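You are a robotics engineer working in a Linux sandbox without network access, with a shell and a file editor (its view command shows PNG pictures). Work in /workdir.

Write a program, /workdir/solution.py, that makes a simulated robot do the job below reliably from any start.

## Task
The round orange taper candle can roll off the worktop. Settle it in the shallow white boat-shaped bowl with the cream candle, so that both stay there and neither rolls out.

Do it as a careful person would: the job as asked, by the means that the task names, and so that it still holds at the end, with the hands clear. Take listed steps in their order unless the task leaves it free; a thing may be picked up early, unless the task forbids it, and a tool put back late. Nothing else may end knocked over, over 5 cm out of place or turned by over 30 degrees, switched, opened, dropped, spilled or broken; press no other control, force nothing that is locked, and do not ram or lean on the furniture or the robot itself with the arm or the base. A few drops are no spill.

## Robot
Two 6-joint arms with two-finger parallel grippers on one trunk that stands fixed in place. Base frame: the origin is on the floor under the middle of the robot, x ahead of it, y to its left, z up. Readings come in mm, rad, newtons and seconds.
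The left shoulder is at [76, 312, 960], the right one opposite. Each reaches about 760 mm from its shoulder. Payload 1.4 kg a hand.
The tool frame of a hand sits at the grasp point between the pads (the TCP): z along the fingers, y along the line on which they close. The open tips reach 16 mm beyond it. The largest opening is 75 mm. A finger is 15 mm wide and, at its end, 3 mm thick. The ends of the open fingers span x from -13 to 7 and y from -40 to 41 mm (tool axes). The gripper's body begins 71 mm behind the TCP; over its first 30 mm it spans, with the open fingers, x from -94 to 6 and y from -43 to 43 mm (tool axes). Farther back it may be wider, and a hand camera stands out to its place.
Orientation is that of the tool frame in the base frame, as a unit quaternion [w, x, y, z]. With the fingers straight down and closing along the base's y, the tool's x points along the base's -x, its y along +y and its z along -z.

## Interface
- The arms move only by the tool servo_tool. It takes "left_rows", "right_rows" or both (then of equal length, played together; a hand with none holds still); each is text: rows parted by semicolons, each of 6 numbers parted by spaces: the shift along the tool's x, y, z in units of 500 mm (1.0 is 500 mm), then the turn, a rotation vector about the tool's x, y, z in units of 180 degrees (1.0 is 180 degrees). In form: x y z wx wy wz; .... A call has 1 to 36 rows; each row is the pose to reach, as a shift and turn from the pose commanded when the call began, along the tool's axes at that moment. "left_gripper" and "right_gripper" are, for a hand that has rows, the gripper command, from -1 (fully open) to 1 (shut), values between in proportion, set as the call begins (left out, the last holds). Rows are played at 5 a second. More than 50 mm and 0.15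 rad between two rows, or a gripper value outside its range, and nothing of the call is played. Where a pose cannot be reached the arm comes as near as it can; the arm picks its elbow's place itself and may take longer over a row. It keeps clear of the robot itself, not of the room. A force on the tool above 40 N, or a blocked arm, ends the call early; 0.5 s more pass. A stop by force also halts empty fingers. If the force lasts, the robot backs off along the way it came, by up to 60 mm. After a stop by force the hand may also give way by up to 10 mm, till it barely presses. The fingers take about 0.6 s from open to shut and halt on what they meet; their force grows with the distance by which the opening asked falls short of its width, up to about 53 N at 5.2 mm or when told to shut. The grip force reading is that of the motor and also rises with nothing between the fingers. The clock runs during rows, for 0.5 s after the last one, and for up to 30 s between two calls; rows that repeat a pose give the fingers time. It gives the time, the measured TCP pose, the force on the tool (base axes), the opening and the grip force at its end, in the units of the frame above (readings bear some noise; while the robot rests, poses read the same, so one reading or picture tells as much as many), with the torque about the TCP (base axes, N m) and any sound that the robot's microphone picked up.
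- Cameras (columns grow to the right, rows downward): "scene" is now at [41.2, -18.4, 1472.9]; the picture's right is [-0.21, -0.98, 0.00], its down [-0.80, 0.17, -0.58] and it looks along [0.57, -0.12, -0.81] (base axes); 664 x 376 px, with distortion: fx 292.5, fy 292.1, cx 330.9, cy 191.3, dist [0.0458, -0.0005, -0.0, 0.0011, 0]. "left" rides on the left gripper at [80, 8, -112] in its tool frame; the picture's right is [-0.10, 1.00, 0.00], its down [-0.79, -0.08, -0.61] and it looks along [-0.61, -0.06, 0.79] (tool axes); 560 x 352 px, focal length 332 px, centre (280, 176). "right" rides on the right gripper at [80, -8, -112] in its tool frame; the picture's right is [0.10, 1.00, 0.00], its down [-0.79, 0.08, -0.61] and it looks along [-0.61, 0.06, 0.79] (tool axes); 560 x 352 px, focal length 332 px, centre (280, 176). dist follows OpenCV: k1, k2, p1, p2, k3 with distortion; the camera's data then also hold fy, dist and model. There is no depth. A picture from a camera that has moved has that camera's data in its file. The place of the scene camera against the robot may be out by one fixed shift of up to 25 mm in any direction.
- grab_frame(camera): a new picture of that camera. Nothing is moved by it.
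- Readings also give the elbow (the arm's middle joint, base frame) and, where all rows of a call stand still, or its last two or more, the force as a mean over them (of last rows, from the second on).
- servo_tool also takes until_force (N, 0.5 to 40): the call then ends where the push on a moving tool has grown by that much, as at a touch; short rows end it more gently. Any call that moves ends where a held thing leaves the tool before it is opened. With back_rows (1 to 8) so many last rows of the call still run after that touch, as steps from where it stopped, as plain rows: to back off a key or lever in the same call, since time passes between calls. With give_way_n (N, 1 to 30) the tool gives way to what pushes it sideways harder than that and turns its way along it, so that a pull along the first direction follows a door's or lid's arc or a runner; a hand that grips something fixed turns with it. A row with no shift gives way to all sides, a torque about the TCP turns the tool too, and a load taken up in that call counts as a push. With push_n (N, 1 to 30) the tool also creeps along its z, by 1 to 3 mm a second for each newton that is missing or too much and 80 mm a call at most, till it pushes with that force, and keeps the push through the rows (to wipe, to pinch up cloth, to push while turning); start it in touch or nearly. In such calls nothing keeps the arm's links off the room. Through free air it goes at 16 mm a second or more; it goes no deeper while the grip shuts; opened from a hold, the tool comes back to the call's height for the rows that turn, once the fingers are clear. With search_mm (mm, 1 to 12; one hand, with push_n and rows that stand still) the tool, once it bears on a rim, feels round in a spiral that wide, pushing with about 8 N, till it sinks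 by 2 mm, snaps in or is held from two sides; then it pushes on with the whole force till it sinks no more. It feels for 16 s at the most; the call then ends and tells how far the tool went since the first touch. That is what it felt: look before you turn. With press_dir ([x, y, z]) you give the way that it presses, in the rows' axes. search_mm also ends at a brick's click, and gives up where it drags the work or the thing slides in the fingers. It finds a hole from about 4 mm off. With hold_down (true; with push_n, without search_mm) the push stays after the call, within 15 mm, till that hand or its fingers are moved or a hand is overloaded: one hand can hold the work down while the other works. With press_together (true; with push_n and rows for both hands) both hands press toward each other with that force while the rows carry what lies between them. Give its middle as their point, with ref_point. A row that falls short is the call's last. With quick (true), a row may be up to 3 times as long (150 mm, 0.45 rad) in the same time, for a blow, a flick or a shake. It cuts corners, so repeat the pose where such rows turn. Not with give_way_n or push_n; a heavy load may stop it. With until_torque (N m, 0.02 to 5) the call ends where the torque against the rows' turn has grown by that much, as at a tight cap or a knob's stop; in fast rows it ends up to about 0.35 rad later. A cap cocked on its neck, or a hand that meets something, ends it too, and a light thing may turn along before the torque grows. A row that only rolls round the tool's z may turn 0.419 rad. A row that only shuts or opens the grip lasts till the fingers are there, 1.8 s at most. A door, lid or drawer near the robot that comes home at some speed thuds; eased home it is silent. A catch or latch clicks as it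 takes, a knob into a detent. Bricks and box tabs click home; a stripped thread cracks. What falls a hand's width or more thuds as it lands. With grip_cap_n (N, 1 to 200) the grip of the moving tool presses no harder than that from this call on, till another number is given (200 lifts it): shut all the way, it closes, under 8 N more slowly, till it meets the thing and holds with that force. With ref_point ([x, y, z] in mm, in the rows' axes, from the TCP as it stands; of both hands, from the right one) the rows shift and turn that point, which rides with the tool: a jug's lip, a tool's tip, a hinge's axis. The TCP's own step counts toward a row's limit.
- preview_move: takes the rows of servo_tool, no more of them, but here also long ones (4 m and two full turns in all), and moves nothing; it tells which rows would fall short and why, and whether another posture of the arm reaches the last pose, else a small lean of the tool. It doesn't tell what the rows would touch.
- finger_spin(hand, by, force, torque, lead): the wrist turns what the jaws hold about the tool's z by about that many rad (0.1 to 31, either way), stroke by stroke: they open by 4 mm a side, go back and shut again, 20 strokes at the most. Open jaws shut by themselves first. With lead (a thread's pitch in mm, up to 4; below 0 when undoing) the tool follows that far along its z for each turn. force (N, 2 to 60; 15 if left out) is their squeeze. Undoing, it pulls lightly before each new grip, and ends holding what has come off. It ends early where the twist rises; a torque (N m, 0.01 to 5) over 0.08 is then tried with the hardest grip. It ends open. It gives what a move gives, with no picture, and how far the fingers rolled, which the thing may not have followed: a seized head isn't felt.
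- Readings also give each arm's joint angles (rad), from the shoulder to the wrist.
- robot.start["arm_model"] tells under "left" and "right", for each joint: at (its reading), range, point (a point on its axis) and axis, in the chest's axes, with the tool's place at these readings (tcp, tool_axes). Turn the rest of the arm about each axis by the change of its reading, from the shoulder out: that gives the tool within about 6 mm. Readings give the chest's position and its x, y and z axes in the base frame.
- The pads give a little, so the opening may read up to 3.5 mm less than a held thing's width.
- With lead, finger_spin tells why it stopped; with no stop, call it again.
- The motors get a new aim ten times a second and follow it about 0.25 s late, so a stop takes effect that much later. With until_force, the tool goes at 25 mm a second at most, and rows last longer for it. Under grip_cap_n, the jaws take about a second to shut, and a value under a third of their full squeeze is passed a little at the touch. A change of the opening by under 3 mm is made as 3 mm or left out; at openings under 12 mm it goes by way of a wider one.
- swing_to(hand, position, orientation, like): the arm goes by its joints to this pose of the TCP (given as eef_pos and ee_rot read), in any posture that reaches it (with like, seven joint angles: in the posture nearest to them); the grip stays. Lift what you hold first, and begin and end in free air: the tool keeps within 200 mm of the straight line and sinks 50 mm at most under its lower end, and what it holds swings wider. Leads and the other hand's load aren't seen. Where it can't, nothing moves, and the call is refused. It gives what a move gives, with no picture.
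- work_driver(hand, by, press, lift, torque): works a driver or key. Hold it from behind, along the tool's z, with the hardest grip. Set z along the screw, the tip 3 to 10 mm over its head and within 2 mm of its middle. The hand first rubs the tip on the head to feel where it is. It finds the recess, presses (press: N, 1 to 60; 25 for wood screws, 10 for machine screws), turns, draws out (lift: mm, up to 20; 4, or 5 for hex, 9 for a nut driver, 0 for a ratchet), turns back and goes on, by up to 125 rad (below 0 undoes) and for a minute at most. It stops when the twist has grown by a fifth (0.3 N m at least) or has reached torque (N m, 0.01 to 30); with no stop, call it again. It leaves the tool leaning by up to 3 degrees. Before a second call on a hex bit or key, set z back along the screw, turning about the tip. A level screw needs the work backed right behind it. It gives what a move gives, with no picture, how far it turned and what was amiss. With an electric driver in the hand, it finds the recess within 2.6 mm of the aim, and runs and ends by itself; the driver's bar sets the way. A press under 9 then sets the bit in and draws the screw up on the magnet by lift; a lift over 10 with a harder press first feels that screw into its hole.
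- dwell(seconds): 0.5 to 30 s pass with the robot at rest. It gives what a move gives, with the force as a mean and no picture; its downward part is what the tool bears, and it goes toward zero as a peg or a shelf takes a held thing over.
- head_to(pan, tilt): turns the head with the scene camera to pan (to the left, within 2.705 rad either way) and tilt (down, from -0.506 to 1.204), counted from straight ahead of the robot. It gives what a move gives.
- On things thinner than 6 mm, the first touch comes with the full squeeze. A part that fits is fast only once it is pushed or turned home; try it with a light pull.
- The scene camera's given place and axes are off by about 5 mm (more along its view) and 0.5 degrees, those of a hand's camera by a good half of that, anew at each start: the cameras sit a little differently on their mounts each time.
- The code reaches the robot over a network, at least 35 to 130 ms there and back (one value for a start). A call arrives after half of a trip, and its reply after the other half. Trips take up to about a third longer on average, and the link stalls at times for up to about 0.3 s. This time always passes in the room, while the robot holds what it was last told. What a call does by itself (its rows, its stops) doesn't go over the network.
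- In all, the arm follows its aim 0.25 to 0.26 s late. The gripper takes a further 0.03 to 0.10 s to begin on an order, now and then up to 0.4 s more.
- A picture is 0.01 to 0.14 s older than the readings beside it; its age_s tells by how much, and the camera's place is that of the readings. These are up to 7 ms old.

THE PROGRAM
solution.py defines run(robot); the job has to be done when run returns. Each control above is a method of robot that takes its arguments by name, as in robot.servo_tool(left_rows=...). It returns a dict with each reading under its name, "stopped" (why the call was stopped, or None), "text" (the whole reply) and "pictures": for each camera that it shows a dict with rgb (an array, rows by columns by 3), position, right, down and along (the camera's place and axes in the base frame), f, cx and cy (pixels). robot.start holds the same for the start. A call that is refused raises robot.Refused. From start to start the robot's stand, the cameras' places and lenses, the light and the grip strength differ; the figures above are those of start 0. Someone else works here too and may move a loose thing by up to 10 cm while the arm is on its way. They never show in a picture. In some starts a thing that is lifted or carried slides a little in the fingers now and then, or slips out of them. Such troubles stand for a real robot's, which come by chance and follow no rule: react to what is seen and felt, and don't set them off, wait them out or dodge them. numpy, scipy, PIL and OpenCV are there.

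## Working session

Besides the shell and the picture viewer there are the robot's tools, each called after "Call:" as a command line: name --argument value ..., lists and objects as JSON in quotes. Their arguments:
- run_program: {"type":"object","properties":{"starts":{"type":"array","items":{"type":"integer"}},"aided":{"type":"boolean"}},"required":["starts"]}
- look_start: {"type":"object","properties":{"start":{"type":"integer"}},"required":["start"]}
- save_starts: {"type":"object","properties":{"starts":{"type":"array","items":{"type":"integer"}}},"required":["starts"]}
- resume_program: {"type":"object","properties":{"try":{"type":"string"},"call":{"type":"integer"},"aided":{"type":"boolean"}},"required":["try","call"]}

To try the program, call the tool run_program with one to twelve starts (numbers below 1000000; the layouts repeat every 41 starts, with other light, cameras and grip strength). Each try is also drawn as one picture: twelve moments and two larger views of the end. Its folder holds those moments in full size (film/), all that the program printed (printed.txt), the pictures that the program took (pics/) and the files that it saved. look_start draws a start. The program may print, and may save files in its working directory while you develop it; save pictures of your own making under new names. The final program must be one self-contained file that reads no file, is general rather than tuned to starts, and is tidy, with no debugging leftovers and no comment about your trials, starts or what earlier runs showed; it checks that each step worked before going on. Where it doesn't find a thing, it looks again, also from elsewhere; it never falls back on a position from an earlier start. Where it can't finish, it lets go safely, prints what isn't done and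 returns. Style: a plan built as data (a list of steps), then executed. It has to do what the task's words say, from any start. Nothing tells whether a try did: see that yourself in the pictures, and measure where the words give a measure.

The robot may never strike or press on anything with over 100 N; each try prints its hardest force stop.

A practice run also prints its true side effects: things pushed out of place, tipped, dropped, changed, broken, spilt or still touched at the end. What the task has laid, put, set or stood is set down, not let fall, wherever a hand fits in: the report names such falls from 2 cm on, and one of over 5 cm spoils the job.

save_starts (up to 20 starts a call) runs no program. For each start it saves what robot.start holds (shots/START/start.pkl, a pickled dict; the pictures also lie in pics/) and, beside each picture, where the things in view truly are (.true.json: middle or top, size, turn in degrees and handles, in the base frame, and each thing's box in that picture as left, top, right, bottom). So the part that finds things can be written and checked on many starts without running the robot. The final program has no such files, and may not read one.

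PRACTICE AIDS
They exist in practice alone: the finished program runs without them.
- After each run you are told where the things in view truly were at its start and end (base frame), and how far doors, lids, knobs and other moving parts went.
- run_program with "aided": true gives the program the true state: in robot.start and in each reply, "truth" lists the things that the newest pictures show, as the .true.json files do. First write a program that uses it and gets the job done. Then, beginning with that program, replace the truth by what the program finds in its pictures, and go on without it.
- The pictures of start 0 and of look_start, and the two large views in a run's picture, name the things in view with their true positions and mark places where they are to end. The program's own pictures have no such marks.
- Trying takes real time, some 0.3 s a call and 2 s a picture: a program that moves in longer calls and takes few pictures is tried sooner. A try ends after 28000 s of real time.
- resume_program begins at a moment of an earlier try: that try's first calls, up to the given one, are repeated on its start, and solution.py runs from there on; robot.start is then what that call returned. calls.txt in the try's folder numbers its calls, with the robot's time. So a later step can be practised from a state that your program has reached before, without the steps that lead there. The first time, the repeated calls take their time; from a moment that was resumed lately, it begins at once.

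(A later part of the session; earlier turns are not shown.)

```bash
cd /workdir/dev && cat p4_job.py p5_debug.py
```

```text
# ------------------------------------------------------------------ the job

BRISK, CAREFUL, SLOW = 26.0, 14.0, 5.0      # mm a row
ROWS_PER_CALL, ROUNDS = 34, 24
HELD_GAPS = (7.0, 24.0)
HEAD_SWEEP = [(-0.2, 0.85), (0.25, 0.95), (-0.6, 0.9), (0.6, 0.95)]


class Setback(Exception):
    """A step did not work out, so that the job has to be looked at afresh."""


def gripper_for(gap):
    return 1 - 2 * gap / FULL_OPENING


def path_lengths(at, tool):
    """The way covered up to each pose, with turns counted at a hand's length."""
    turns = Rotation.from_matrix(tool[1:] @ inverse(tool[:-1])).magnitude()
    return np.r_[0, np.cumsum(np.maximum(np.linalg.norm(np.diff(at, axis=0), axis=1), 220 * turns) + 1e-6)]


class Job:
    def __init__(self, robot):
        self.robot = robot
        self.belief = Belief(robot.start)
        self.planner = Planner(self.belief)
        self.rest = {side: self.belief.joints(side) for side in SIDES}
        self.calibrated = set()     # arms whose errors have been measured
        self.low_hand = None        # a hand that is down among the things
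        self.surveyed = False       # whether the belief shows the things as they are now

    # Moving

    def send(self, side, path, **options):
        """One call that takes the tool through the poses of these joints."""
        belief = self.belief
        chain, start = belief.chains[side], belief.joints(side)
        at, tool = chain.links(np.r_[start[None], path])[:2]
        rows = np.c_[(at[1:] - at[0]) @ tool[0] / 500, Rotation.from_matrix(tool[0].T @ tool[1:]).as_rotvec() / np.pi]
        text = "; ".join(" ".join(f"{value:.5f}" for value in row) for row in rows)
        belief.reading = self.robot.servo_tool(**{side + "_rows": text}, **options)
        belief.loosen(side, ARM_DRIFT * np.sqrt(np.abs(belief.joints(side) - start).max()))
        if belief.reading["stopped"]:
            self.set_fingers(side, None)
        self.check_hold()
        if belief.reading["stopped"]:
            raise Setback(f"the {side} arm was stopped: {belief.reading['stopped']}")

    def check_hold(self):
        belief = self.belief
        if belief.holder and not HELD_GAPS[0] < belief.gap(belief.holder) < HELD_GAPS[1]:
            belief.let_go(FREE_CANDLE_DOUBT)
            belief.known.discard("candle")
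            raise Setback("the candle is not in the fingers")

    def set_fingers(self, side, gap):
        """Open or shut to this gap (None: as last told), and give the fingers time."""
        order = {} if gap is None else {side + "_gripper": gripper_for(gap)}
        self.belief.reading = self.robot.servo_tool(**{side + "_rows": "; ".join(["0 0 0 0 0 0"] * 5)}, **order)

    def follow(self, side, path, pace, stop_short=0.0):
        """Along a joint path, up to the given way before its end."""
        lengths = path_lengths(*self.belief.chains[side].links(path)[:2])
        way = lengths[-1] - stop_short
        if way > 0:
            marks = np.linspace(0, way, int(way / pace) + 2)[1:]
            rows = np.stack([np.interp(marks, lengths, column) for column in path.T], 1)
            for part in np.array_split(rows, len(rows) // ROWS_PER_CALL + 1):
                self.send(side, np.r_[part, part[-1:], part[-1:]])

    def glide(self, side, goal, tolerance=np.inf):
        """Straight to joints nearby, then make up for the arm's sag."""
        for _ in range(3):
            self.follow(side, np.linspace(self.belief.joints(side), goal, 12), SLOW)
            at = self.planner.links(side, np.array([self.belief.joints(side), goal]))[0]
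            if np.linalg.norm(at[1] - at[0]) < tolerance:
                break

    def travel(self, side, goal, margin, pace, stop_short=0.0):
        for _ in range(3):
            route = self.planner.plan_route(side, goal, self.belief.gap(side), margin)
            if route is not None:
                return self.follow(side, route, pace, stop_short)
        raise Setback(f"no clear way for the {side} arm")

    # Looking

    def look(self, *cameras):
        """Refine the belief with a picture from each camera; gives the things that they confirm."""
        self.belief.allow_for_nudges()
        seen = set()
        for camera in cameras:
            data = self.robot.grab_frame(camera=camera)["pictures"][camera]
            seen |= absorb(Picture(camera, data, self.belief))
        return seen

    def look_for_candle(self, side):
        for _ in range(2):
            if "candle" in self.look("scene", side):
                return
            self.set_fingers(side, None)
            self.check_hold()
        raise Setback("the candle is not to be seen")

    def view(self, side, target, unlike=()):
        """Take the hand's camera to where it overlooks the target, and look."""
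        self.travel(side, self.planner.plan_view(side, target, unlike), 50, BRISK)
        return self.look("scene", side)

    def bowl_middle(self):
        return self.belief.frame("bowl")[0][0] + 0.7 * BOWL_HEIGHT * UP

    def bowl_side(self):
        """The arm whose shoulder is nearer to the bowl."""
        return min(SIDES, key=lambda side: np.linalg.norm(self.belief.chains[side].points[1] - self.bowl_middle()))

    def in_bowl(self, thing):
        """Whether a candle's weight and lower end lie well within the bowl."""
        spine = into(self.belief.frame("bowl"), candle_spine(*self.belief.line(thing)))[0]
        points = np.array([spine[np.argmin(np.abs(CANDLE_X - BALANCE_POINT))], spine[np.argmin(spine[:, 2])]])
        share, _, rim = bowl_section(points)
        return bool((share < 0.85).all() and (points[:, 2] < rim - [0, 20]).all())

    # Steps

    def survey(self):
        """Find all the things: with the head as it is, then turned, then with a hand's camera."""
        belief = self.belief
        seen = self.look("scene", *(side for side in SIDES if side in self.calibrated))
        for pan, tilt in HEAD_SWEEP + HEAD_SWEEP[:1]:
            if seen.issuperset(THINGS[:3]) and "worktop" in belief.known:
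                break
            belief.reading = self.robot.head_to(pan=pan, tilt=tilt)
            belief.loosen("scene", DOUBT["scene"] * [0.15, 0.15, 0.15, 1, 1, 1])
            seen |= self.look("scene")
        if belief.known.issuperset({"bowl", "worktop"}):
            side, views = self.bowl_side(), []
            for shift in (0, 250, 0):
                if seen.issuperset(THINGS[:3]):
                    break
                views.append(belief.joints(side))
                seen |= self.view(side, self.bowl_middle() + rotate(belief.frame("worktop")[1][0], np.array([-shift / 2, shift, 0])), views)
        lost = [thing for thing in THINGS if thing not in (belief.known if thing == "worktop" else seen)]
        if lost:
            raise Setback("not found: " + ", ".join(lost))
        self.surveyed = True

    def calibrate(self, side):
        """Measure the arm's errors by looking at the bowl with its camera."""
        tried = []
        for _ in range(3):
            self.travel(side, self.planner.plan_view(side, self.bowl_middle(), tried), 50, BRISK)
            self.look("scene")
            if "bowl" in self.look(side):
                return self.calibrated.add(side)
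            tried.append(self.belief.joints(side))
        raise Setback(f"the {side} hand's camera does not find the bowl")

    def reach(self, side, hold):
        """Bring the open fingers round the candle, looking on the way down."""
        belief, planner = self.belief, self.planner

        def pose(back):
            goal, cost = planner.goal_lying(side, belief.line("candle"), hold)
            if cost > 2 * TOLERABLE:
                raise Setback("the candle has moved out of the way of this grip")
            at, tool = planner.links(side, goal)[:2]
            return planner.solve(side, at - back * tool[..., 2], tool, goal)[0][0]

        def error():
            """Of the fingers against the candle: along it, across, in height, and the turn at 100 mm."""
            middle, axis = (part[0] for part in carried(undone(belief.hand(side)), belief.line("candle")))
            wished, along = line_of(hold)
            miss = middle - wished + axis * ((FINGER_CORNER - middle) @ axis) - along * ((FINGER_CORNER - wished) @ along)
            return np.abs([(middle - wished) @ along, miss[1], miss @ np.cross(along, [0, 1, 0]), 100 * axis[1]])

        self.set_fingers(side, APPROACH_GAP)
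        self.travel(side, pose(HOVER), 40, BRISK)
        self.look_for_candle(side)
        if (error() > [HOVER + 10, 20, HOVER + 20, 20]).any():
            raise Setback("the candle has moved")
        self.low_hand = side
        for back in (25, 0, 0, 0):
            self.glide(side, pose(back), 3 if back else 1.5)
            self.look_for_candle(side)
            if (error() < [8, 3, 1.8, 6]).all():
                return
            if (error() > [back + 25, 9, back + 10, 20]).any():
                break
        if (error() > [12, 7, 3, 10]).any():
            raise Setback("the fingers are not round the candle")

    def grip(self, side):
        self.set_fingers(side, 0)
        self.belief.take(side)
        self.check_hold()

    def lift(self, side):
        self.glide(side, self.planner.plan_step_back(side, 25))
        self.look_for_candle(side)

    def lower_into_bowl(self, side, lay):
        """Carry the candle to just above where it will rest, looking on the way."""
        belief, planner = self.belief, self.planner
        for stop_short in (110, 35, 0, 0, 0):
            goal, lay, cost = planner.goal_in_bowl(side, lay)
            if cost > 1.5 * TOLERABLE:
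                raise Setback("as the candle is held now, the hand has no room in the bowl")
            if stop_short:
                self.travel(side, goal, 28, CAREFUL, stop_short)
            else:
                self.travel(side, goal, 10, SLOW)
                self.glide(side, goal, 1.5)
            self.look_for_candle(side)
            middle, axis = (part[0] for part in carried(undone(belief.frame("bowl")), belief.line("candle")))
            if not stop_short and self.in_bowl("candle") and middle[2] < max(lay[2], RELEASE_HEIGHT - 2) + 3:
                return
        raise Setback("the candle did not get down into the bowl")

    def lower_onto_worktop(self, side, spot):
        belief, planner = self.belief, self.planner
        line = planner.lying_line(spot[None])
        for stop_short in (20, 0, 0):
            goal, cost = planner.goal_lying(side, line, belief["candle"])
            self.travel(side, goal, 15, CAREFUL if stop_short else SLOW, stop_short)
            if not stop_short:
                self.glide(side, goal, 1.5)
            self.look_for_candle(side)
            if not stop_short and belief.line("candle")[0][0, 2] < line[0][0, 2] + 3:
                return
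        raise Setback("the candle did not get down onto the worktop")

    def release(self, side):
        self.set_fingers(side, RELEASE_GAP)
        self.belief.let_go(FREE_CANDLE_DOUBT)
        self.surveyed = False
        if self.belief.gap(side) < RELEASE_GAP - 5:
            raise Setback("the fingers did not open")

    def withdraw(self, side):
        self.glide(side, self.planner.plan_step_back(side, HOVER))
        self.low_hand = None

    def stand_by(self, side):
        """The arm that serves the bowl overlooks it; the other goes back to where it was."""
        goal = self.planner.plan_view(side, self.bowl_middle()) if side == self.bowl_side() else self.rest[side]
        self.travel(side, goal, 45, BRISK)

    def stays_at_rest(self):
        """Whether both candles lie in the bowl, and still lie so a while later."""
        def spines():
            return np.array([candle_spine(*self.belief.line(thing))[0] for thing in ("candle", "cream")])
        before = spines()
        self.belief.reading = self.robot.dwell(seconds=3)
        seen = self.look("scene", self.bowl_side())
        return (seen.issuperset({"candle", "cream"}) and np.linalg.norm(spines() - before, axis=-1).max() < 8
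                and self.in_bowl("candle") and self.in_bowl("cream"))

    # Plans

    def picking(self, side, hold):
        return [(self.reach, side, hold), (self.grip, side), (self.lift, side)]

    def leaving(self, side):
        return [(self.release, side), (self.withdraw, side), (self.stand_by, side), (self.survey,)]

    def plan(self):
        """The next steps, as a list of (action, arguments...); empty when the job is done."""
        belief, planner = self.belief, self.planner
        if belief.holder:
            return self.plan_for_held_candle(belief.holder)
        if self.low_hand:
            side = self.low_hand
            return [(self.set_fingers, side, RELEASE_GAP), (self.withdraw, side), (self.stand_by, side)]
        if not self.surveyed:
            return [(self.survey,)]
        side = self.bowl_side()
        if side not in self.calibrated:
            return [(self.calibrate, side)]
        if self.in_bowl("candle"):
            return [] if self.stays_at_rest() else [(self.survey,)]
        hold, lay, cost = planner.plan_bowl(side, True)
        if cost < TOLERABLE:
            return self.picking(side, hold) + [(self.lower_into_bowl, side, lay)] + self.leaving(side)

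        # The grip that suits the bowl is out of reach where the candle lies: shift the candle first.
        hold, _, cost = planner.plan_bowl(side, False)
        spot = planner.plan_spot([(side, hold)])[0]
        shifts = {mover: planner.plan_shift(mover, spot) for mover in SIDES}
        mover = min(SIDES, key=lambda name: shifts[name][1] + 4 * (name != side))
        if max(cost, shifts[mover][1]) > 1.5 * TOLERABLE:
            raise Setback("the candle or the bowl is out of reach")
        if mover not in self.calibrated:
            return [(self.calibrate, mover)]
        return self.picking(mover, shifts[mover][0]) + [(self.lower_onto_worktop, mover, spot)] + self.leaving(mover)

    def plan_for_held_candle(self, side):
        """Into the bowl if the hold allows it, else back onto the worktop for a new grip."""
        self.look("scene", side)
        lays = self.planner.fitting_lays(side, 1500)
        lay = lays[np.argmin(self.planner.rate_in_bowl(side, lays, self.belief["candle"])[1])]
        for _ in range(2):
            _, lay, cost = self.planner.goal_in_bowl(side, lay)
        if cost < TOLERABLE:
            return [(self.lower_into_bowl, side, lay)] + self.leaving(side)
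        return self.laying_down(side) + self.leaving(side)

    def laying_down(self, side):
        return [(self.lower_onto_worktop, side, self.planner.plan_spot([(side, self.belief["candle"])])[0])]


def execute(steps):
    for action, *arguments in steps:
        action(*arguments)


def run(robot):
    job, trouble = Job(robot), "it ran out of tries"
    for _ in range(ROUNDS):
        try:
            steps = job.plan()
            if not steps:
                print("Done: both candles lie at rest in the bowl.")
                return
            execute(steps)
        except (Setback, robot.Refused) as setback:
            job.surveyed, trouble = False, str(setback)
            print("Setback:", trouble)
    print("Not done: the orange candle is not settled in the bowl with the cream one;", trouble)


# ---- DEBUG
import pickle as _pk, time as _tm, copy as _cp, traceback as _tb
np.set_printoptions(precision=1, suppress=True, linewidth=250)
_LOG = []
_d = lambda v, k: np.r_[v[:k], np.degrees(v[k:])]
_absorb, _run = absorb, run
_T = {}
def absorb(p):
    b = p.belief; pre = (b.mean.copy(), b.cov.copy(), set(b.known), b.holder)
    seen = _absorb(p)
    _LOG.append(dict(camera=p.camera, data=p.data, reading={k: v for k, v in b.reading.items() if k != 'pictures'}, pre=pre, post=(b.mean.copy(), b.cov.copy(), set(b.known), b.holder), truth=_T.get('t')))
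    sup = ' '.join('%s%s:%d/%.2f' % (t[:2], '' if t in seen else '!', *Outline(p, t, b.mean).support(b.mean)) for t in THINGS if t in b.known)
    m, a = (x[0] for x in b.line('candle')); rel = line_values(*(x[0] for x in carried(undone(b.frame('bowl')), b.line('candle'))))
    tr = ''
    if _T.get('t'):
        th = _T['t']['things'] if isinstance(_T['t'], dict) else _T['t']
        tr = ' TRUE ' + ' '.join(str([round(v) for v in t['centre']]) + '%d/%d' % (t['yaw'], t['tilt']) for t in th if 'candle' in t['name'] or 'bowl' in t['name'])
    print('   #%d %s t=%.0f' % (len(_LOG) - 1, p.camera, b.reading['t']), sup, 'h', b['height'], 'bowl', _d(b['bowl'], 2), 'cand', _d(line_values(m, a), 3), 'inbowl', _d(rel, 3), ('hold %s' % _d(b['candle'], 3)) if b.holder else '', tr)
    return seen
def _wrap(cls, name, show):
    f = getattr(cls, name)
    def g(self, *a, **k):
        t = _tm.process_time()
        if show is None: print(name, *[_d(x, 3) if isinstance(x, np.ndarray) and len(x) > 3 else x for x in a])
        r = f(self, *a, **k)
        if show: print('   ', name, show(self, a, r), '(%.1fs)' % (_tm.process_time() - t))
        return r
    setattr(cls, name, g)
for _n in 'survey calibrate reach grip lift lower_into_bowl lower_onto_worktop release withdraw stand_by stays_at_rest'.split(): _wrap(Job, _n, None)
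_wrap(Planner, 'plan_bowl', lambda s, a, r: (a, _d(r[0], 3), _d(r[1], 3), round(r[2], 1), 'J', np.degrees(s.belief[a[0]][:6])))
_wrap(Planner, 'goal_in_bowl', lambda s, a, r: (np.degrees(r[0]), _d(r[1], 3), round(r[2], 1)))
_wrap(Planner, 'goal_lying', lambda s, a, r: (np.degrees(r[0]), round(r[1], 1)))
_wrap(Planner, 'plan_spot', lambda s, a, r: (_d(r[0], 2), round(r[1], 1)))
_wrap(Planner, 'plan_shift', lambda s, a, r: (a[0], _d(r[0], 3), round(r[1], 1)))
_wrap(Planner, 'plan_route', lambda s, a, r: None if r is None else s.room_along(a[0], r[None, ::6], a[2])[0].round())
_wrap(Job, 'send', lambda s, a, r: (len(a[1]), 'err', np.diff(s.planner.links(a[0], np.array([a[1][-1], s.belief.joints(a[0])]))[0], axis=0)[0], 'F', s.belief.reading[a[0] + '_wrist_force'], 'gap', s.belief.gap(a[0])))
_wrap(Job, 'set_fingers', lambda s, a, r: (a, s.belief.gap(a[0]), s.belief.reading[a[0] + '_finger_force']))
class _Proxy:
    def __init__(s, r): s._r = r
    def __getattr__(s, n): return getattr(s._r, n)
    def grab_frame(s, **k):
        r = s._r.grab_frame(**k); _T['t'] = r.get('truth'); return r
def run(robot):
    try: _run(_Proxy(robot))
    except Exception: _tb.print_exc(); print(_tb.format_exc())
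    finally: _pk.dump((robot.start, _LOG), open('log.pkl', 'wb'))
```

```bash
cd /workdir/dev && cat fr.py && tail -60 ../solution.py && python fr.py | head -150; ls ../runs
```

```text
import pickle,numpy as np,S
from scipy.spatial.transform import Rotation as Rot
np.set_printoptions(precision=2,suppress=True,linewidth=220)
for n in (1,):
    st,L=pickle.load(open(f'../runs/007_start{n}/fric.pkl','rb')); ch=S.Chain(st,'right')
    p,R=(x[0] for x in ch.links(L[0][0][None])[:2]); c=L[0][0]
    for k,(q,dq,r) in enumerate(L):
        a,T=ch.links(np.array([q,q+dq]))[:2]; dp=(a[1]-a[0])@T[0]; p=p+R@dp; R=R@T[0].T@T[1]
        c=ch.solve(p[None],R[None],np.zeros(15),c)[0][0]
        q1=np.array(r['right_joint angles'])[ch.JOINTS]; at,tool,pp,ax=(x[0] for x in ch.links(q1[None]))
        F=np.array(r.get('right_mean force',r['right_wrist_force'])); Tq=np.array(r['right_ft_torque'])
        if k<48: print(k,'want',(a[1]-a[0]).round(1),'got',(at-a[0]).round(1),'meas-cmd',(at-p).round(1),np.degrees(Rot.from_matrix(tool@R.T).as_rotvec()).round(1),'c-q',np.degrees(c-q1),'F',F.round(1),Tq)
        # The grip that suits the bowl is out of reach where the candle lies: shift the candle first.
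        hold, _, cost = planner.plan_bowl(side, False)
        spot = planner.plan_spot([(side, hold)])[0]
        shifts = {mover: planner.plan_shift(mover, spot) for mover in SIDES}
        mover = min(SIDES, key=lambda name: shifts[name][1] + 4 * (name != side))
        if max(cost, shifts[mover][1]) > 1.5 * TOLERABLE:
            raise Setback("the candle or the bowl is out of reach")
        if mover not in self.calibrated:
            return [(self.calibrate, mover)]
        return self.picking(mover, shifts[mover][0]) + [(self.lower_onto_worktop, mover, spot)] + self.leaving(mover)

    def plan_for_held_candle(self, side):
        """Into the bowl if the hold allows it, else back onto the worktop for a new grip."""
        self.look("scene", side)
        lays = self.planner.fitting_lays(side, 1500)
        lay = lays[np.argmin(self.planner.rate_in_bowl(side, lays, self.belief["candle"])[1])]
        for _ in range(2):
            _, lay, cost = self.planner.goal_in_bowl(side, lay)
        if cost < TOLERABLE:
            return [(self.lower_into_bowl, side, lay)] + self.leaving(side)
        return self.laying_down(side) + self.leaving(side)

    def laying_down(self, side):
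        return [(self.lower_onto_worktop, side, self.planner.plan_spot([(side, self.belief["candle"])])[0])]


def execute(steps):
    for action, *arguments in steps:
        action(*arguments)


def run(robot):
    job, trouble = Job(robot), "it ran out of tries"
    for _ in range(ROUNDS):
        try:
            steps = job.plan()
            if not steps:
                print("Done: both candles lie at rest in the bowl.")
                return
            execute(steps)
        except (Setback, robot.Refused) as setback:
            job.surveyed, trouble = False, str(setback)
            print("Setback:", trouble)
    print("Not done: the orange candle is not settled in the bowl with the cream one;", trouble)

def run(robot):
    import pickle
    job = Job(robot); job.survey(); job.calibrate("right"); b = job.belief; L = []
    hold = hold_for(np.array([[-40, 35 * DEG]]), 1)[0]
    m, a = b.line("candle"); goal = job.planner.goal_lying("right", (m + [-10, -30, 70], a), hold)[0]
    job.travel("right", goal, 40, BRISK)
    def step(dq, n=1):
        q = b.joints("right"); job.send("right", np.array([q + dq * k / n for k in range(1, n + 1)] + [q + dq] * 2))
        L.append((q, dq, {k: v for k, v in b.reading.items() if k != 'pictures'}))
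    sg = np.array([1, -1, 1, 1, 1, 1])
    for s, n in ((1, 8), (-1, 14), (1, 12)):
        for _ in range(n): step(s * sg * 0.35 * DEG)
    for _ in range(3): step(0 * sg)
    for _ in range(20): step(RNG.normal(size=6) * 1.2 * DEG, 3)
    pickle.dump((robot.start, L), open("fric.pkl", "wb"))
0 want [-3.4  0.5  0.5] got [-1.7  0.4 -1.1] meas-cmd [ 1.7 -0.2 -1.6] [-0.2 -0.   0.2] c-q [ 0.12 -0.35  0.24  0.12  0.06  0.35] F [-4.  -3.8 -2.4] [0.03 0.01 0.02]
1 want [-3.4  0.5  0.5] got [-4.1  1.3 -3.7] meas-cmd [ 0.9  0.6 -5.8] [-0.6  0.3  0.3] c-q [-0.04 -0.69  0.05  0.08 -0.1   0.36] F [-1.1 -2.5 -1.2] [0.03 0.01 0.07]
2 want [-3.4  0.5  0.6] got [-3.9  0.1 -0.2] meas-cmd [ 0.4  0.2 -6.6] [-0.9  0.5  0.2] c-q [-0.09 -0.92  0.38 -0.36 -0.27  0.31] F [-2.9 -3.  -2.6] [0.06 0.01 0.06]
3 want [-3.3  0.4  0.6] got [-1.5  0.6 -1.8] meas-cmd [ 2.3  0.4 -8.9] [-0.8  0.6  0.3] c-q [ 0.09 -1.15  0.21  0.11 -0.03  0.48] F [ 1.8  0.3 -0.3] [ 0.02 -0.03  0.07]
4 want [-3.3  0.4  0.6] got [-3.8  1.7 -0.2] meas-cmd [ 1.8  1.6 -9.7] [-1.   0.7  0.3] c-q [-0.07 -1.49  0.65 -0.16 -0.13  0.43] F [ 0.3 -0.5 -1.4] [0.07 0.03 0.06]
5 want [-3.3  0.4  0.6] got [-2.  -0.3  0.3] meas-cmd [  3.2   1.  -10. ] [-0.9  0.6  0.3] c-q [ 0.11 -1.43  0.4   0.21 -0.    0.55] F [7.  5.7 3.3] [0.01 0.04 0.03]
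6 want [-3.3  0.3  0.6] got [-3.   0.3  1. ] meas-cmd [ 3.5  0.9 -9.5] [-1.   0.6  0.3] c-q [ 0.12 -1.76  1.12 -0.28 -0.05  0.62] F [3.8 3.4 1.4] [0.04 0.04 0.05]
7 want [-3.3  0.3  0.6] got [-5.  -0.3  0.7] meas-cmd [ 1.9  0.3 -9.4] [-1.2  0.8  0.2] c-q [ 0.02 -1.63  1.03 -0.66 -0.21  0.45] F [3.1 1.8 0.5] [0.02 0.05 0.03]
8 want [ 3.3 -0.3 -0.6] got [2.8 1.1 3.2] meas-cmd [ 1.3  1.7 -5.7] [-0.8  0.3  0.2] c-q [-0.16 -1.29  1.1  -0.5  -0.34  0.22] F [3.2 3.4 1.9] [-0.01 -0.02 -0.04]
9 want [ 3.3 -0.3 -0.6] got [ 0.8 -0.3  1. ] meas-cmd [-1.2  1.7 -4.1] [-0.9  0.4 -0. ] c-q [-0.4  -0.95  0.94 -0.86 -0.58 -0.13] F [-5.  -4.2 -3.5] [-0.01 -0.03 -0.02]
10 want [ 3.3 -0.3 -0.6] got [ 5.7  0.1 -0.1] meas-cmd [ 1.1  2.2 -3.7] [-0.5  0.1 -0.2] c-q [-0.24 -1.16  1.27 -0.58 -0.47 -0.18] F [-1.2 -0.6 -0.7] [ 0.02 -0.09 -0.11]
11 want [ 3.3 -0.4 -0.6] got [ 2.9 -0.9  3.4] meas-cmd [0.7 1.7 0.3] [-0.5 -0.2 -0.2] c-q [-0.3  -1.1   2.02 -1.16 -0.71 -0.18] F [-3.4 -1.8 -1.3] [ 0.02 -0.03 -0.03]
12 want [ 3.3 -0.4 -0.6] got [ 3.2 -0.2 -6.4] meas-cmd [ 0.5  1.9 -5.5] [-0.8 -0.  -0. ] c-q [-0.36 -0.69  0.01  0.21 -0.78  0.04] F [2.5 3.  1.5] [-0.01 -0.02 -0.07]
13 want [ 3.4 -0.5 -0.6] got [ 1.9 -0.9  1.9] meas-cmd [-0.9  1.4 -3. ] [-0.9 -0.2 -0.2] c-q [-0.48 -0.34 -0.05 -0.03 -1.01 -0.07] F [-6.  -4.7 -3.8] [-0.01 -0.03 -0.09]
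14 want [ 3.4 -0.5 -0.6] got [4.2 0.1 2.2] meas-cmd [-0.   2.  -0.3] [-0.5 -0.2 -0. ] c-q [-0.37 -0.78  1.3  -0.71 -0.68 -0.01] F [-3.9 -2.7 -2. ] [ 0.04 -0.06 -0.04]
15 want [ 3.4 -0.5 -0.6] got [ 3.  -1.5 -1.5] meas-cmd [-0.4  1.  -1.2] [-0.8 -0.  -0.3] c-q [-0.38 -0.88  1.42 -1.06 -0.91 -0.18] F [-6.7 -5.3 -3.9] [ 0.01 -0.04 -0.06]
16 want [ 3.4 -0.6 -0.6] got [3.  1.1 1. ] meas-cmd [-0.8  2.6  0.3] [-0.6 -0.4 -0.1] c-q [-0.55 -0.64  1.18 -0.66 -0.98 -0.12] F [-0.6  0.3  0.5] [-0.03 -0.02 -0.03]
17 want [ 3.4 -0.6 -0.5] got [ 4.2 -0.6 -1.1] meas-cmd [ 0.1  2.5 -0.2] [-0.5 -0.1 -0.1] c-q [-0.38 -1.2   2.14 -1.24 -0.64 -0.17] F [-2.7 -1.  -0.9] [-0.03  0.02 -0.06]
18 want [ 3.4 -0.6 -0.6] got [ 3.2 -1.7 -0.3] meas-cmd [-0.   1.4  0. ] [-0.6  0.  -0.3] c-q [-0.33 -1.25  2.37 -1.59 -0.76 -0.29] F [-7.6 -5.7 -4.5] [ 0.02 -0.03 -0.04]
19 want [ 3.4 -0.7 -0.6] got [ 3.6 -0.5 -4. ] meas-cmd [ 0.2  1.6 -3.4] [-0.8 -0.  -0.3] c-q [-0.4  -0.95  1.05 -0.62 -0.94 -0.17] F [-4.8 -3.2 -2.6] [ 0.02  0.01 -0.07]
20 want [ 3.4 -0.7 -0.5] got [ 3.1 -0.5  4.3] meas-cmd [-0.   1.8  1.5] [-0.6 -0.4 -0.3] c-q [-0.46 -0.94  2.01 -1.2  -1.07 -0.17] F [-7.1 -5.2 -3.9] [ 0.   -0.07 -0.11]
21 want [ 3.4 -0.7 -0.5] got [ 3.  -0.7 -3.6] meas-cmd [-0.3  1.7 -1.5] [-0.6 -0.  -0.3] c-q [-0.4  -0.87  1.31 -0.86 -0.84 -0.22] F [-7.  -4.6 -4.1] [ 0.03 -0.01 -0.09]
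22 want [-3.4  0.7  0.5] got [-1.1  0.7 -2. ] meas-cmd [ 2.   1.7 -4. ] [-0.5  0.  -0.1] c-q [-0.17 -1.11  1.1  -0.28 -0.49  0.  ] F [3.7 2.9 2.2] [-0.02  0.   -0.06]
23 want [-3.4  0.7  0.5] got [-3.6 -0.6 -4.4] meas-cmd [ 1.7  0.4 -8.9] [-0.9  0.7  0.2] c-q [ 0.01 -1.46  0.92 -0.5  -0.14  0.35] F [-2.6 -2.4 -2.4] [-0.04  0.01  0.02]
24 want [-3.4  0.7  0.6] got [-2.5  1.  -4.2] meas-cmd [  2.5   0.7 -13.7] [-1.   1.1  0.4] c-q [ 0.13 -1.8   0.56 -0.14  0.22  0.53] F [7.1 4.9 2.6] [0. 0. 0.]
25 want [-3.4  0.7  0.6] got [-2.7  1.8  0.6] meas-cmd [  3.2   1.8 -13.7] [-0.8  1.1  0.5] c-q [ 0.15 -1.96  0.76  0.    0.4   0.48] F [4.9 3.5 1.2] [-0.01 -0.04  0.07]
26 want [-3.4  0.6  0.6] got [-2.6  0.6  1.7] meas-cmd [  4.    1.8 -12.5] [-1.2  0.6  0.3] c-q [-0.01 -2.05  1.07 -0.02 -0.27  0.6 ] F [7.4 5.3 2.4] [ 0.02 -0.02  0.05]
27 want [-3.4  0.6  0.6] got [-4.8 -0.5 -0.2] meas-cmd [  2.6   0.7 -13.2] [-1.1  0.9  0.2] c-q [ 0.06 -1.52  0.05  0.24 -0.09  0.38] F [2.6 1.5 0. ] [ 0.02 -0.03  0.09]
28 want [-3.4  0.6  0.6] got [-3.8  1.6  3. ] meas-cmd [  2.2   1.8 -10.8] [-1.1  0.8  0.2] c-q [-0.1  -1.87  1.18 -0.49 -0.25  0.33] F [-3.1 -3.2 -3.2] [ 0.01 -0.01  0.04]
29 want [-3.3  0.5  0.6] got [-3.2  0.4 -0.9] meas-cmd [  2.3   1.8 -12.2] [-1.   0.8  0.4] c-q [-0.04 -1.69  0.53 -0.01 -0.06  0.45] F [7.  5.4 3.3] [-0.01  0.05  0.06]
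30 want [-3.3  0.5  0.6] got [-4.1 -0.8  1.6] meas-cmd [  1.5   0.4 -11.1] [-1.3  1.   0.2] c-q [-0.02 -1.74  0.97 -0.67 -0.22  0.4 ] F [ 1.2  0.4 -0.5] [-0.02  0.03  0.06]
31 want [-3.3  0.4  0.6] got [-3.5  1.4  0.2] meas-cmd [  1.3   1.4 -11.5] [-1.2  0.9  0.5] c-q [-0.07 -1.56  0.5  -0.2  -0.03  0.57] F [7.3 6.1 3.7] [0.   0.06 0.03]
32 want [-3.3  0.4  0.6] got [-2.6  1.3 -0.6] meas-cmd [  2.1   2.3 -12.7] [-1.   1.1  0.4] c-q [-0.   -1.9   0.82 -0.23  0.21  0.41] F [4.8 3.4 1.3] [-0.02  0.    0.03]
33 want [-3.3  0.4  0.6] got [-4.2 -0.3  2.1] meas-cmd [  1.3   1.6 -11.2] [-1.1  1.1  0.4] c-q [-0.05 -1.95  1.31 -0.84  0.05  0.36] F [-0.8 -1.5 -2.4] [0.02 0.02 0.07]
34 want [0. 0. 0.] got [0. 0. 0.] meas-cmd [  1.3   1.6 -11.2] [-1.1  1.1  0.4] c-q [-0.05 -1.95  1.31 -0.84  0.05  0.36] F [-0.4 -1.2 -1.8] [ 0.01 -0.04  0.06]
35 want [0. 0. 0.] got [0. 0. 0.] meas-cmd [  1.3   1.6 -11.2] [-1.1  1.1  0.4] c-q [-0.05 -1.95  1.31 -0.84  0.05  0.36] F [-0.6 -1.  -1.6] [ 0.06 -0.03  0.08]
36 want [0. 0. 0.] got [0. 0. 0.] meas-cmd [  1.3   1.6 -11.2] [-1.1  1.1  0.4] c-q [-0.05 -1.95  1.31 -0.84  0.05  0.36] F [-0.4 -1.  -1.5] [-0.02  0.    0.05]
37 want [-4.1  3.4  3.4] got [-2.7  3.1  1.9] meas-cmd [  2.7   1.3 -12.6] [-0.9  1.2  0.4] c-q [ 0.19 -1.93  0.91 -0.35  0.39  0.43] F [6.4 5.2 3. ] [-0.01 -0.01  0.03]
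38 want [ -2.5  10.3 -16. ] got [-3.   8.  -0.2] meas-cmd [ 1.8 -1.3  3. ] [-0.3 -0.5  0.1] c-q [ 0.09 -0.2   0.91 -0.39 -0.36  0.48] F [ 0.8 -0.2  2. ] [-0.04 -0.01  0.01]
39 want [-3.9 10.9  6.4] got [-3.6 12.3 -2.1] meas-cmd [ 2.1  0.1 -5.6] [-0.6  0.5 -0.2] c-q [ 0.1  -1.31  1.26 -0.71 -0.12  0.02] F [ 0.3 -0.4  0. ] [0.   0.01 0.  ]
40 want [ 13.2 -25.7  19.5] got [ 13.7 -21.7   8. ] meas-cmd [  2.6   4.3 -16.9] [-1.6  1.1  0.3] c-q [-0.31 -2.65  1.24 -0.38 -0.37  0.32] F [ 1.6  1.7 -1.2] [ 0.   -0.02  0.03]
41 want [ -3.1 -10.7 -13.3] got [ -4.5 -10.1  -3.9] meas-cmd [ 1.   4.5 -7.2] [-0.7  0.5  0.9] c-q [-0.32 -1.57  1.22 -0.24  0.08  0.63] F [-1.3 -0.4 -1.4] [0.03 0.   0.04]
42 want [ 2.7  5.3 14.9] got [ 3.6  3.1 13.5] meas-cmd [ 1.9  2.6 -8.7] [-0.8  0.9 -0.2] c-q [-0.12 -2.11  2.03 -1.18 -0.17 -0.26] F [ 0.6 -0.3 -0. ] [0.03 0.07 0.03]
43 want [-4.4 13.  29. ] got [-3.6 11.8 26.6] meas-cmd [  3.2   1.8 -11.2] [-1.   0.9 -0.4] c-q [-0.05 -2.12  1.56 -0.91 -0.45 -0.28] F [3.  2.3 0.8] [ 0.    0.01 -0.01]
44 want [-2.5  1.1  8.8] got [-2.7  1.4  7.1] meas-cmd [  3.    2.3 -12.8] [-1.2  1.3  0.1] c-q [ 0.06 -2.36  1.74 -1.08  0.13  0.18] F [3.3 2.2 1.1] [0.02 0.   0.07]
45 want [ -0.9 -11.6   7.6] got [-1.8 -9.9  8.6] meas-cmd [  2.4   4.1 -11.5] [-0.7  1.   0. ] c-q [-0.14 -1.96  1.11 -0.49  0.04 -0.2 ] F [6.2 6.  4.6] [0.06 0.08 0.  ]
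46 want [1.4 5.4 8.7] got [ 0.1  3.1 16.2] meas-cmd [ 1.2  2.  -4.1] [-0.1  0.6 -0.1] c-q [-0.01 -1.12  1.19 -0.66  0.17 -0.27] F [-3.3 -4.3 -3.9] [0.04 0.03 0.05]
47 want [  5.8 -11.   44.4] got [ 5.7 -7.2 34.9] meas-cmd [  1.5   5.9 -13.7] [-1.1  1.5  0.3] c-q [-0.35 -2.29  1.49 -1.13  0.05 -0.14] F [2.3 2.8 0.5] [ 0.01  0.05 -0.01]
003_start1
004_start0
005_start1
006_start1
007_start1
007_start2
007_start5
```

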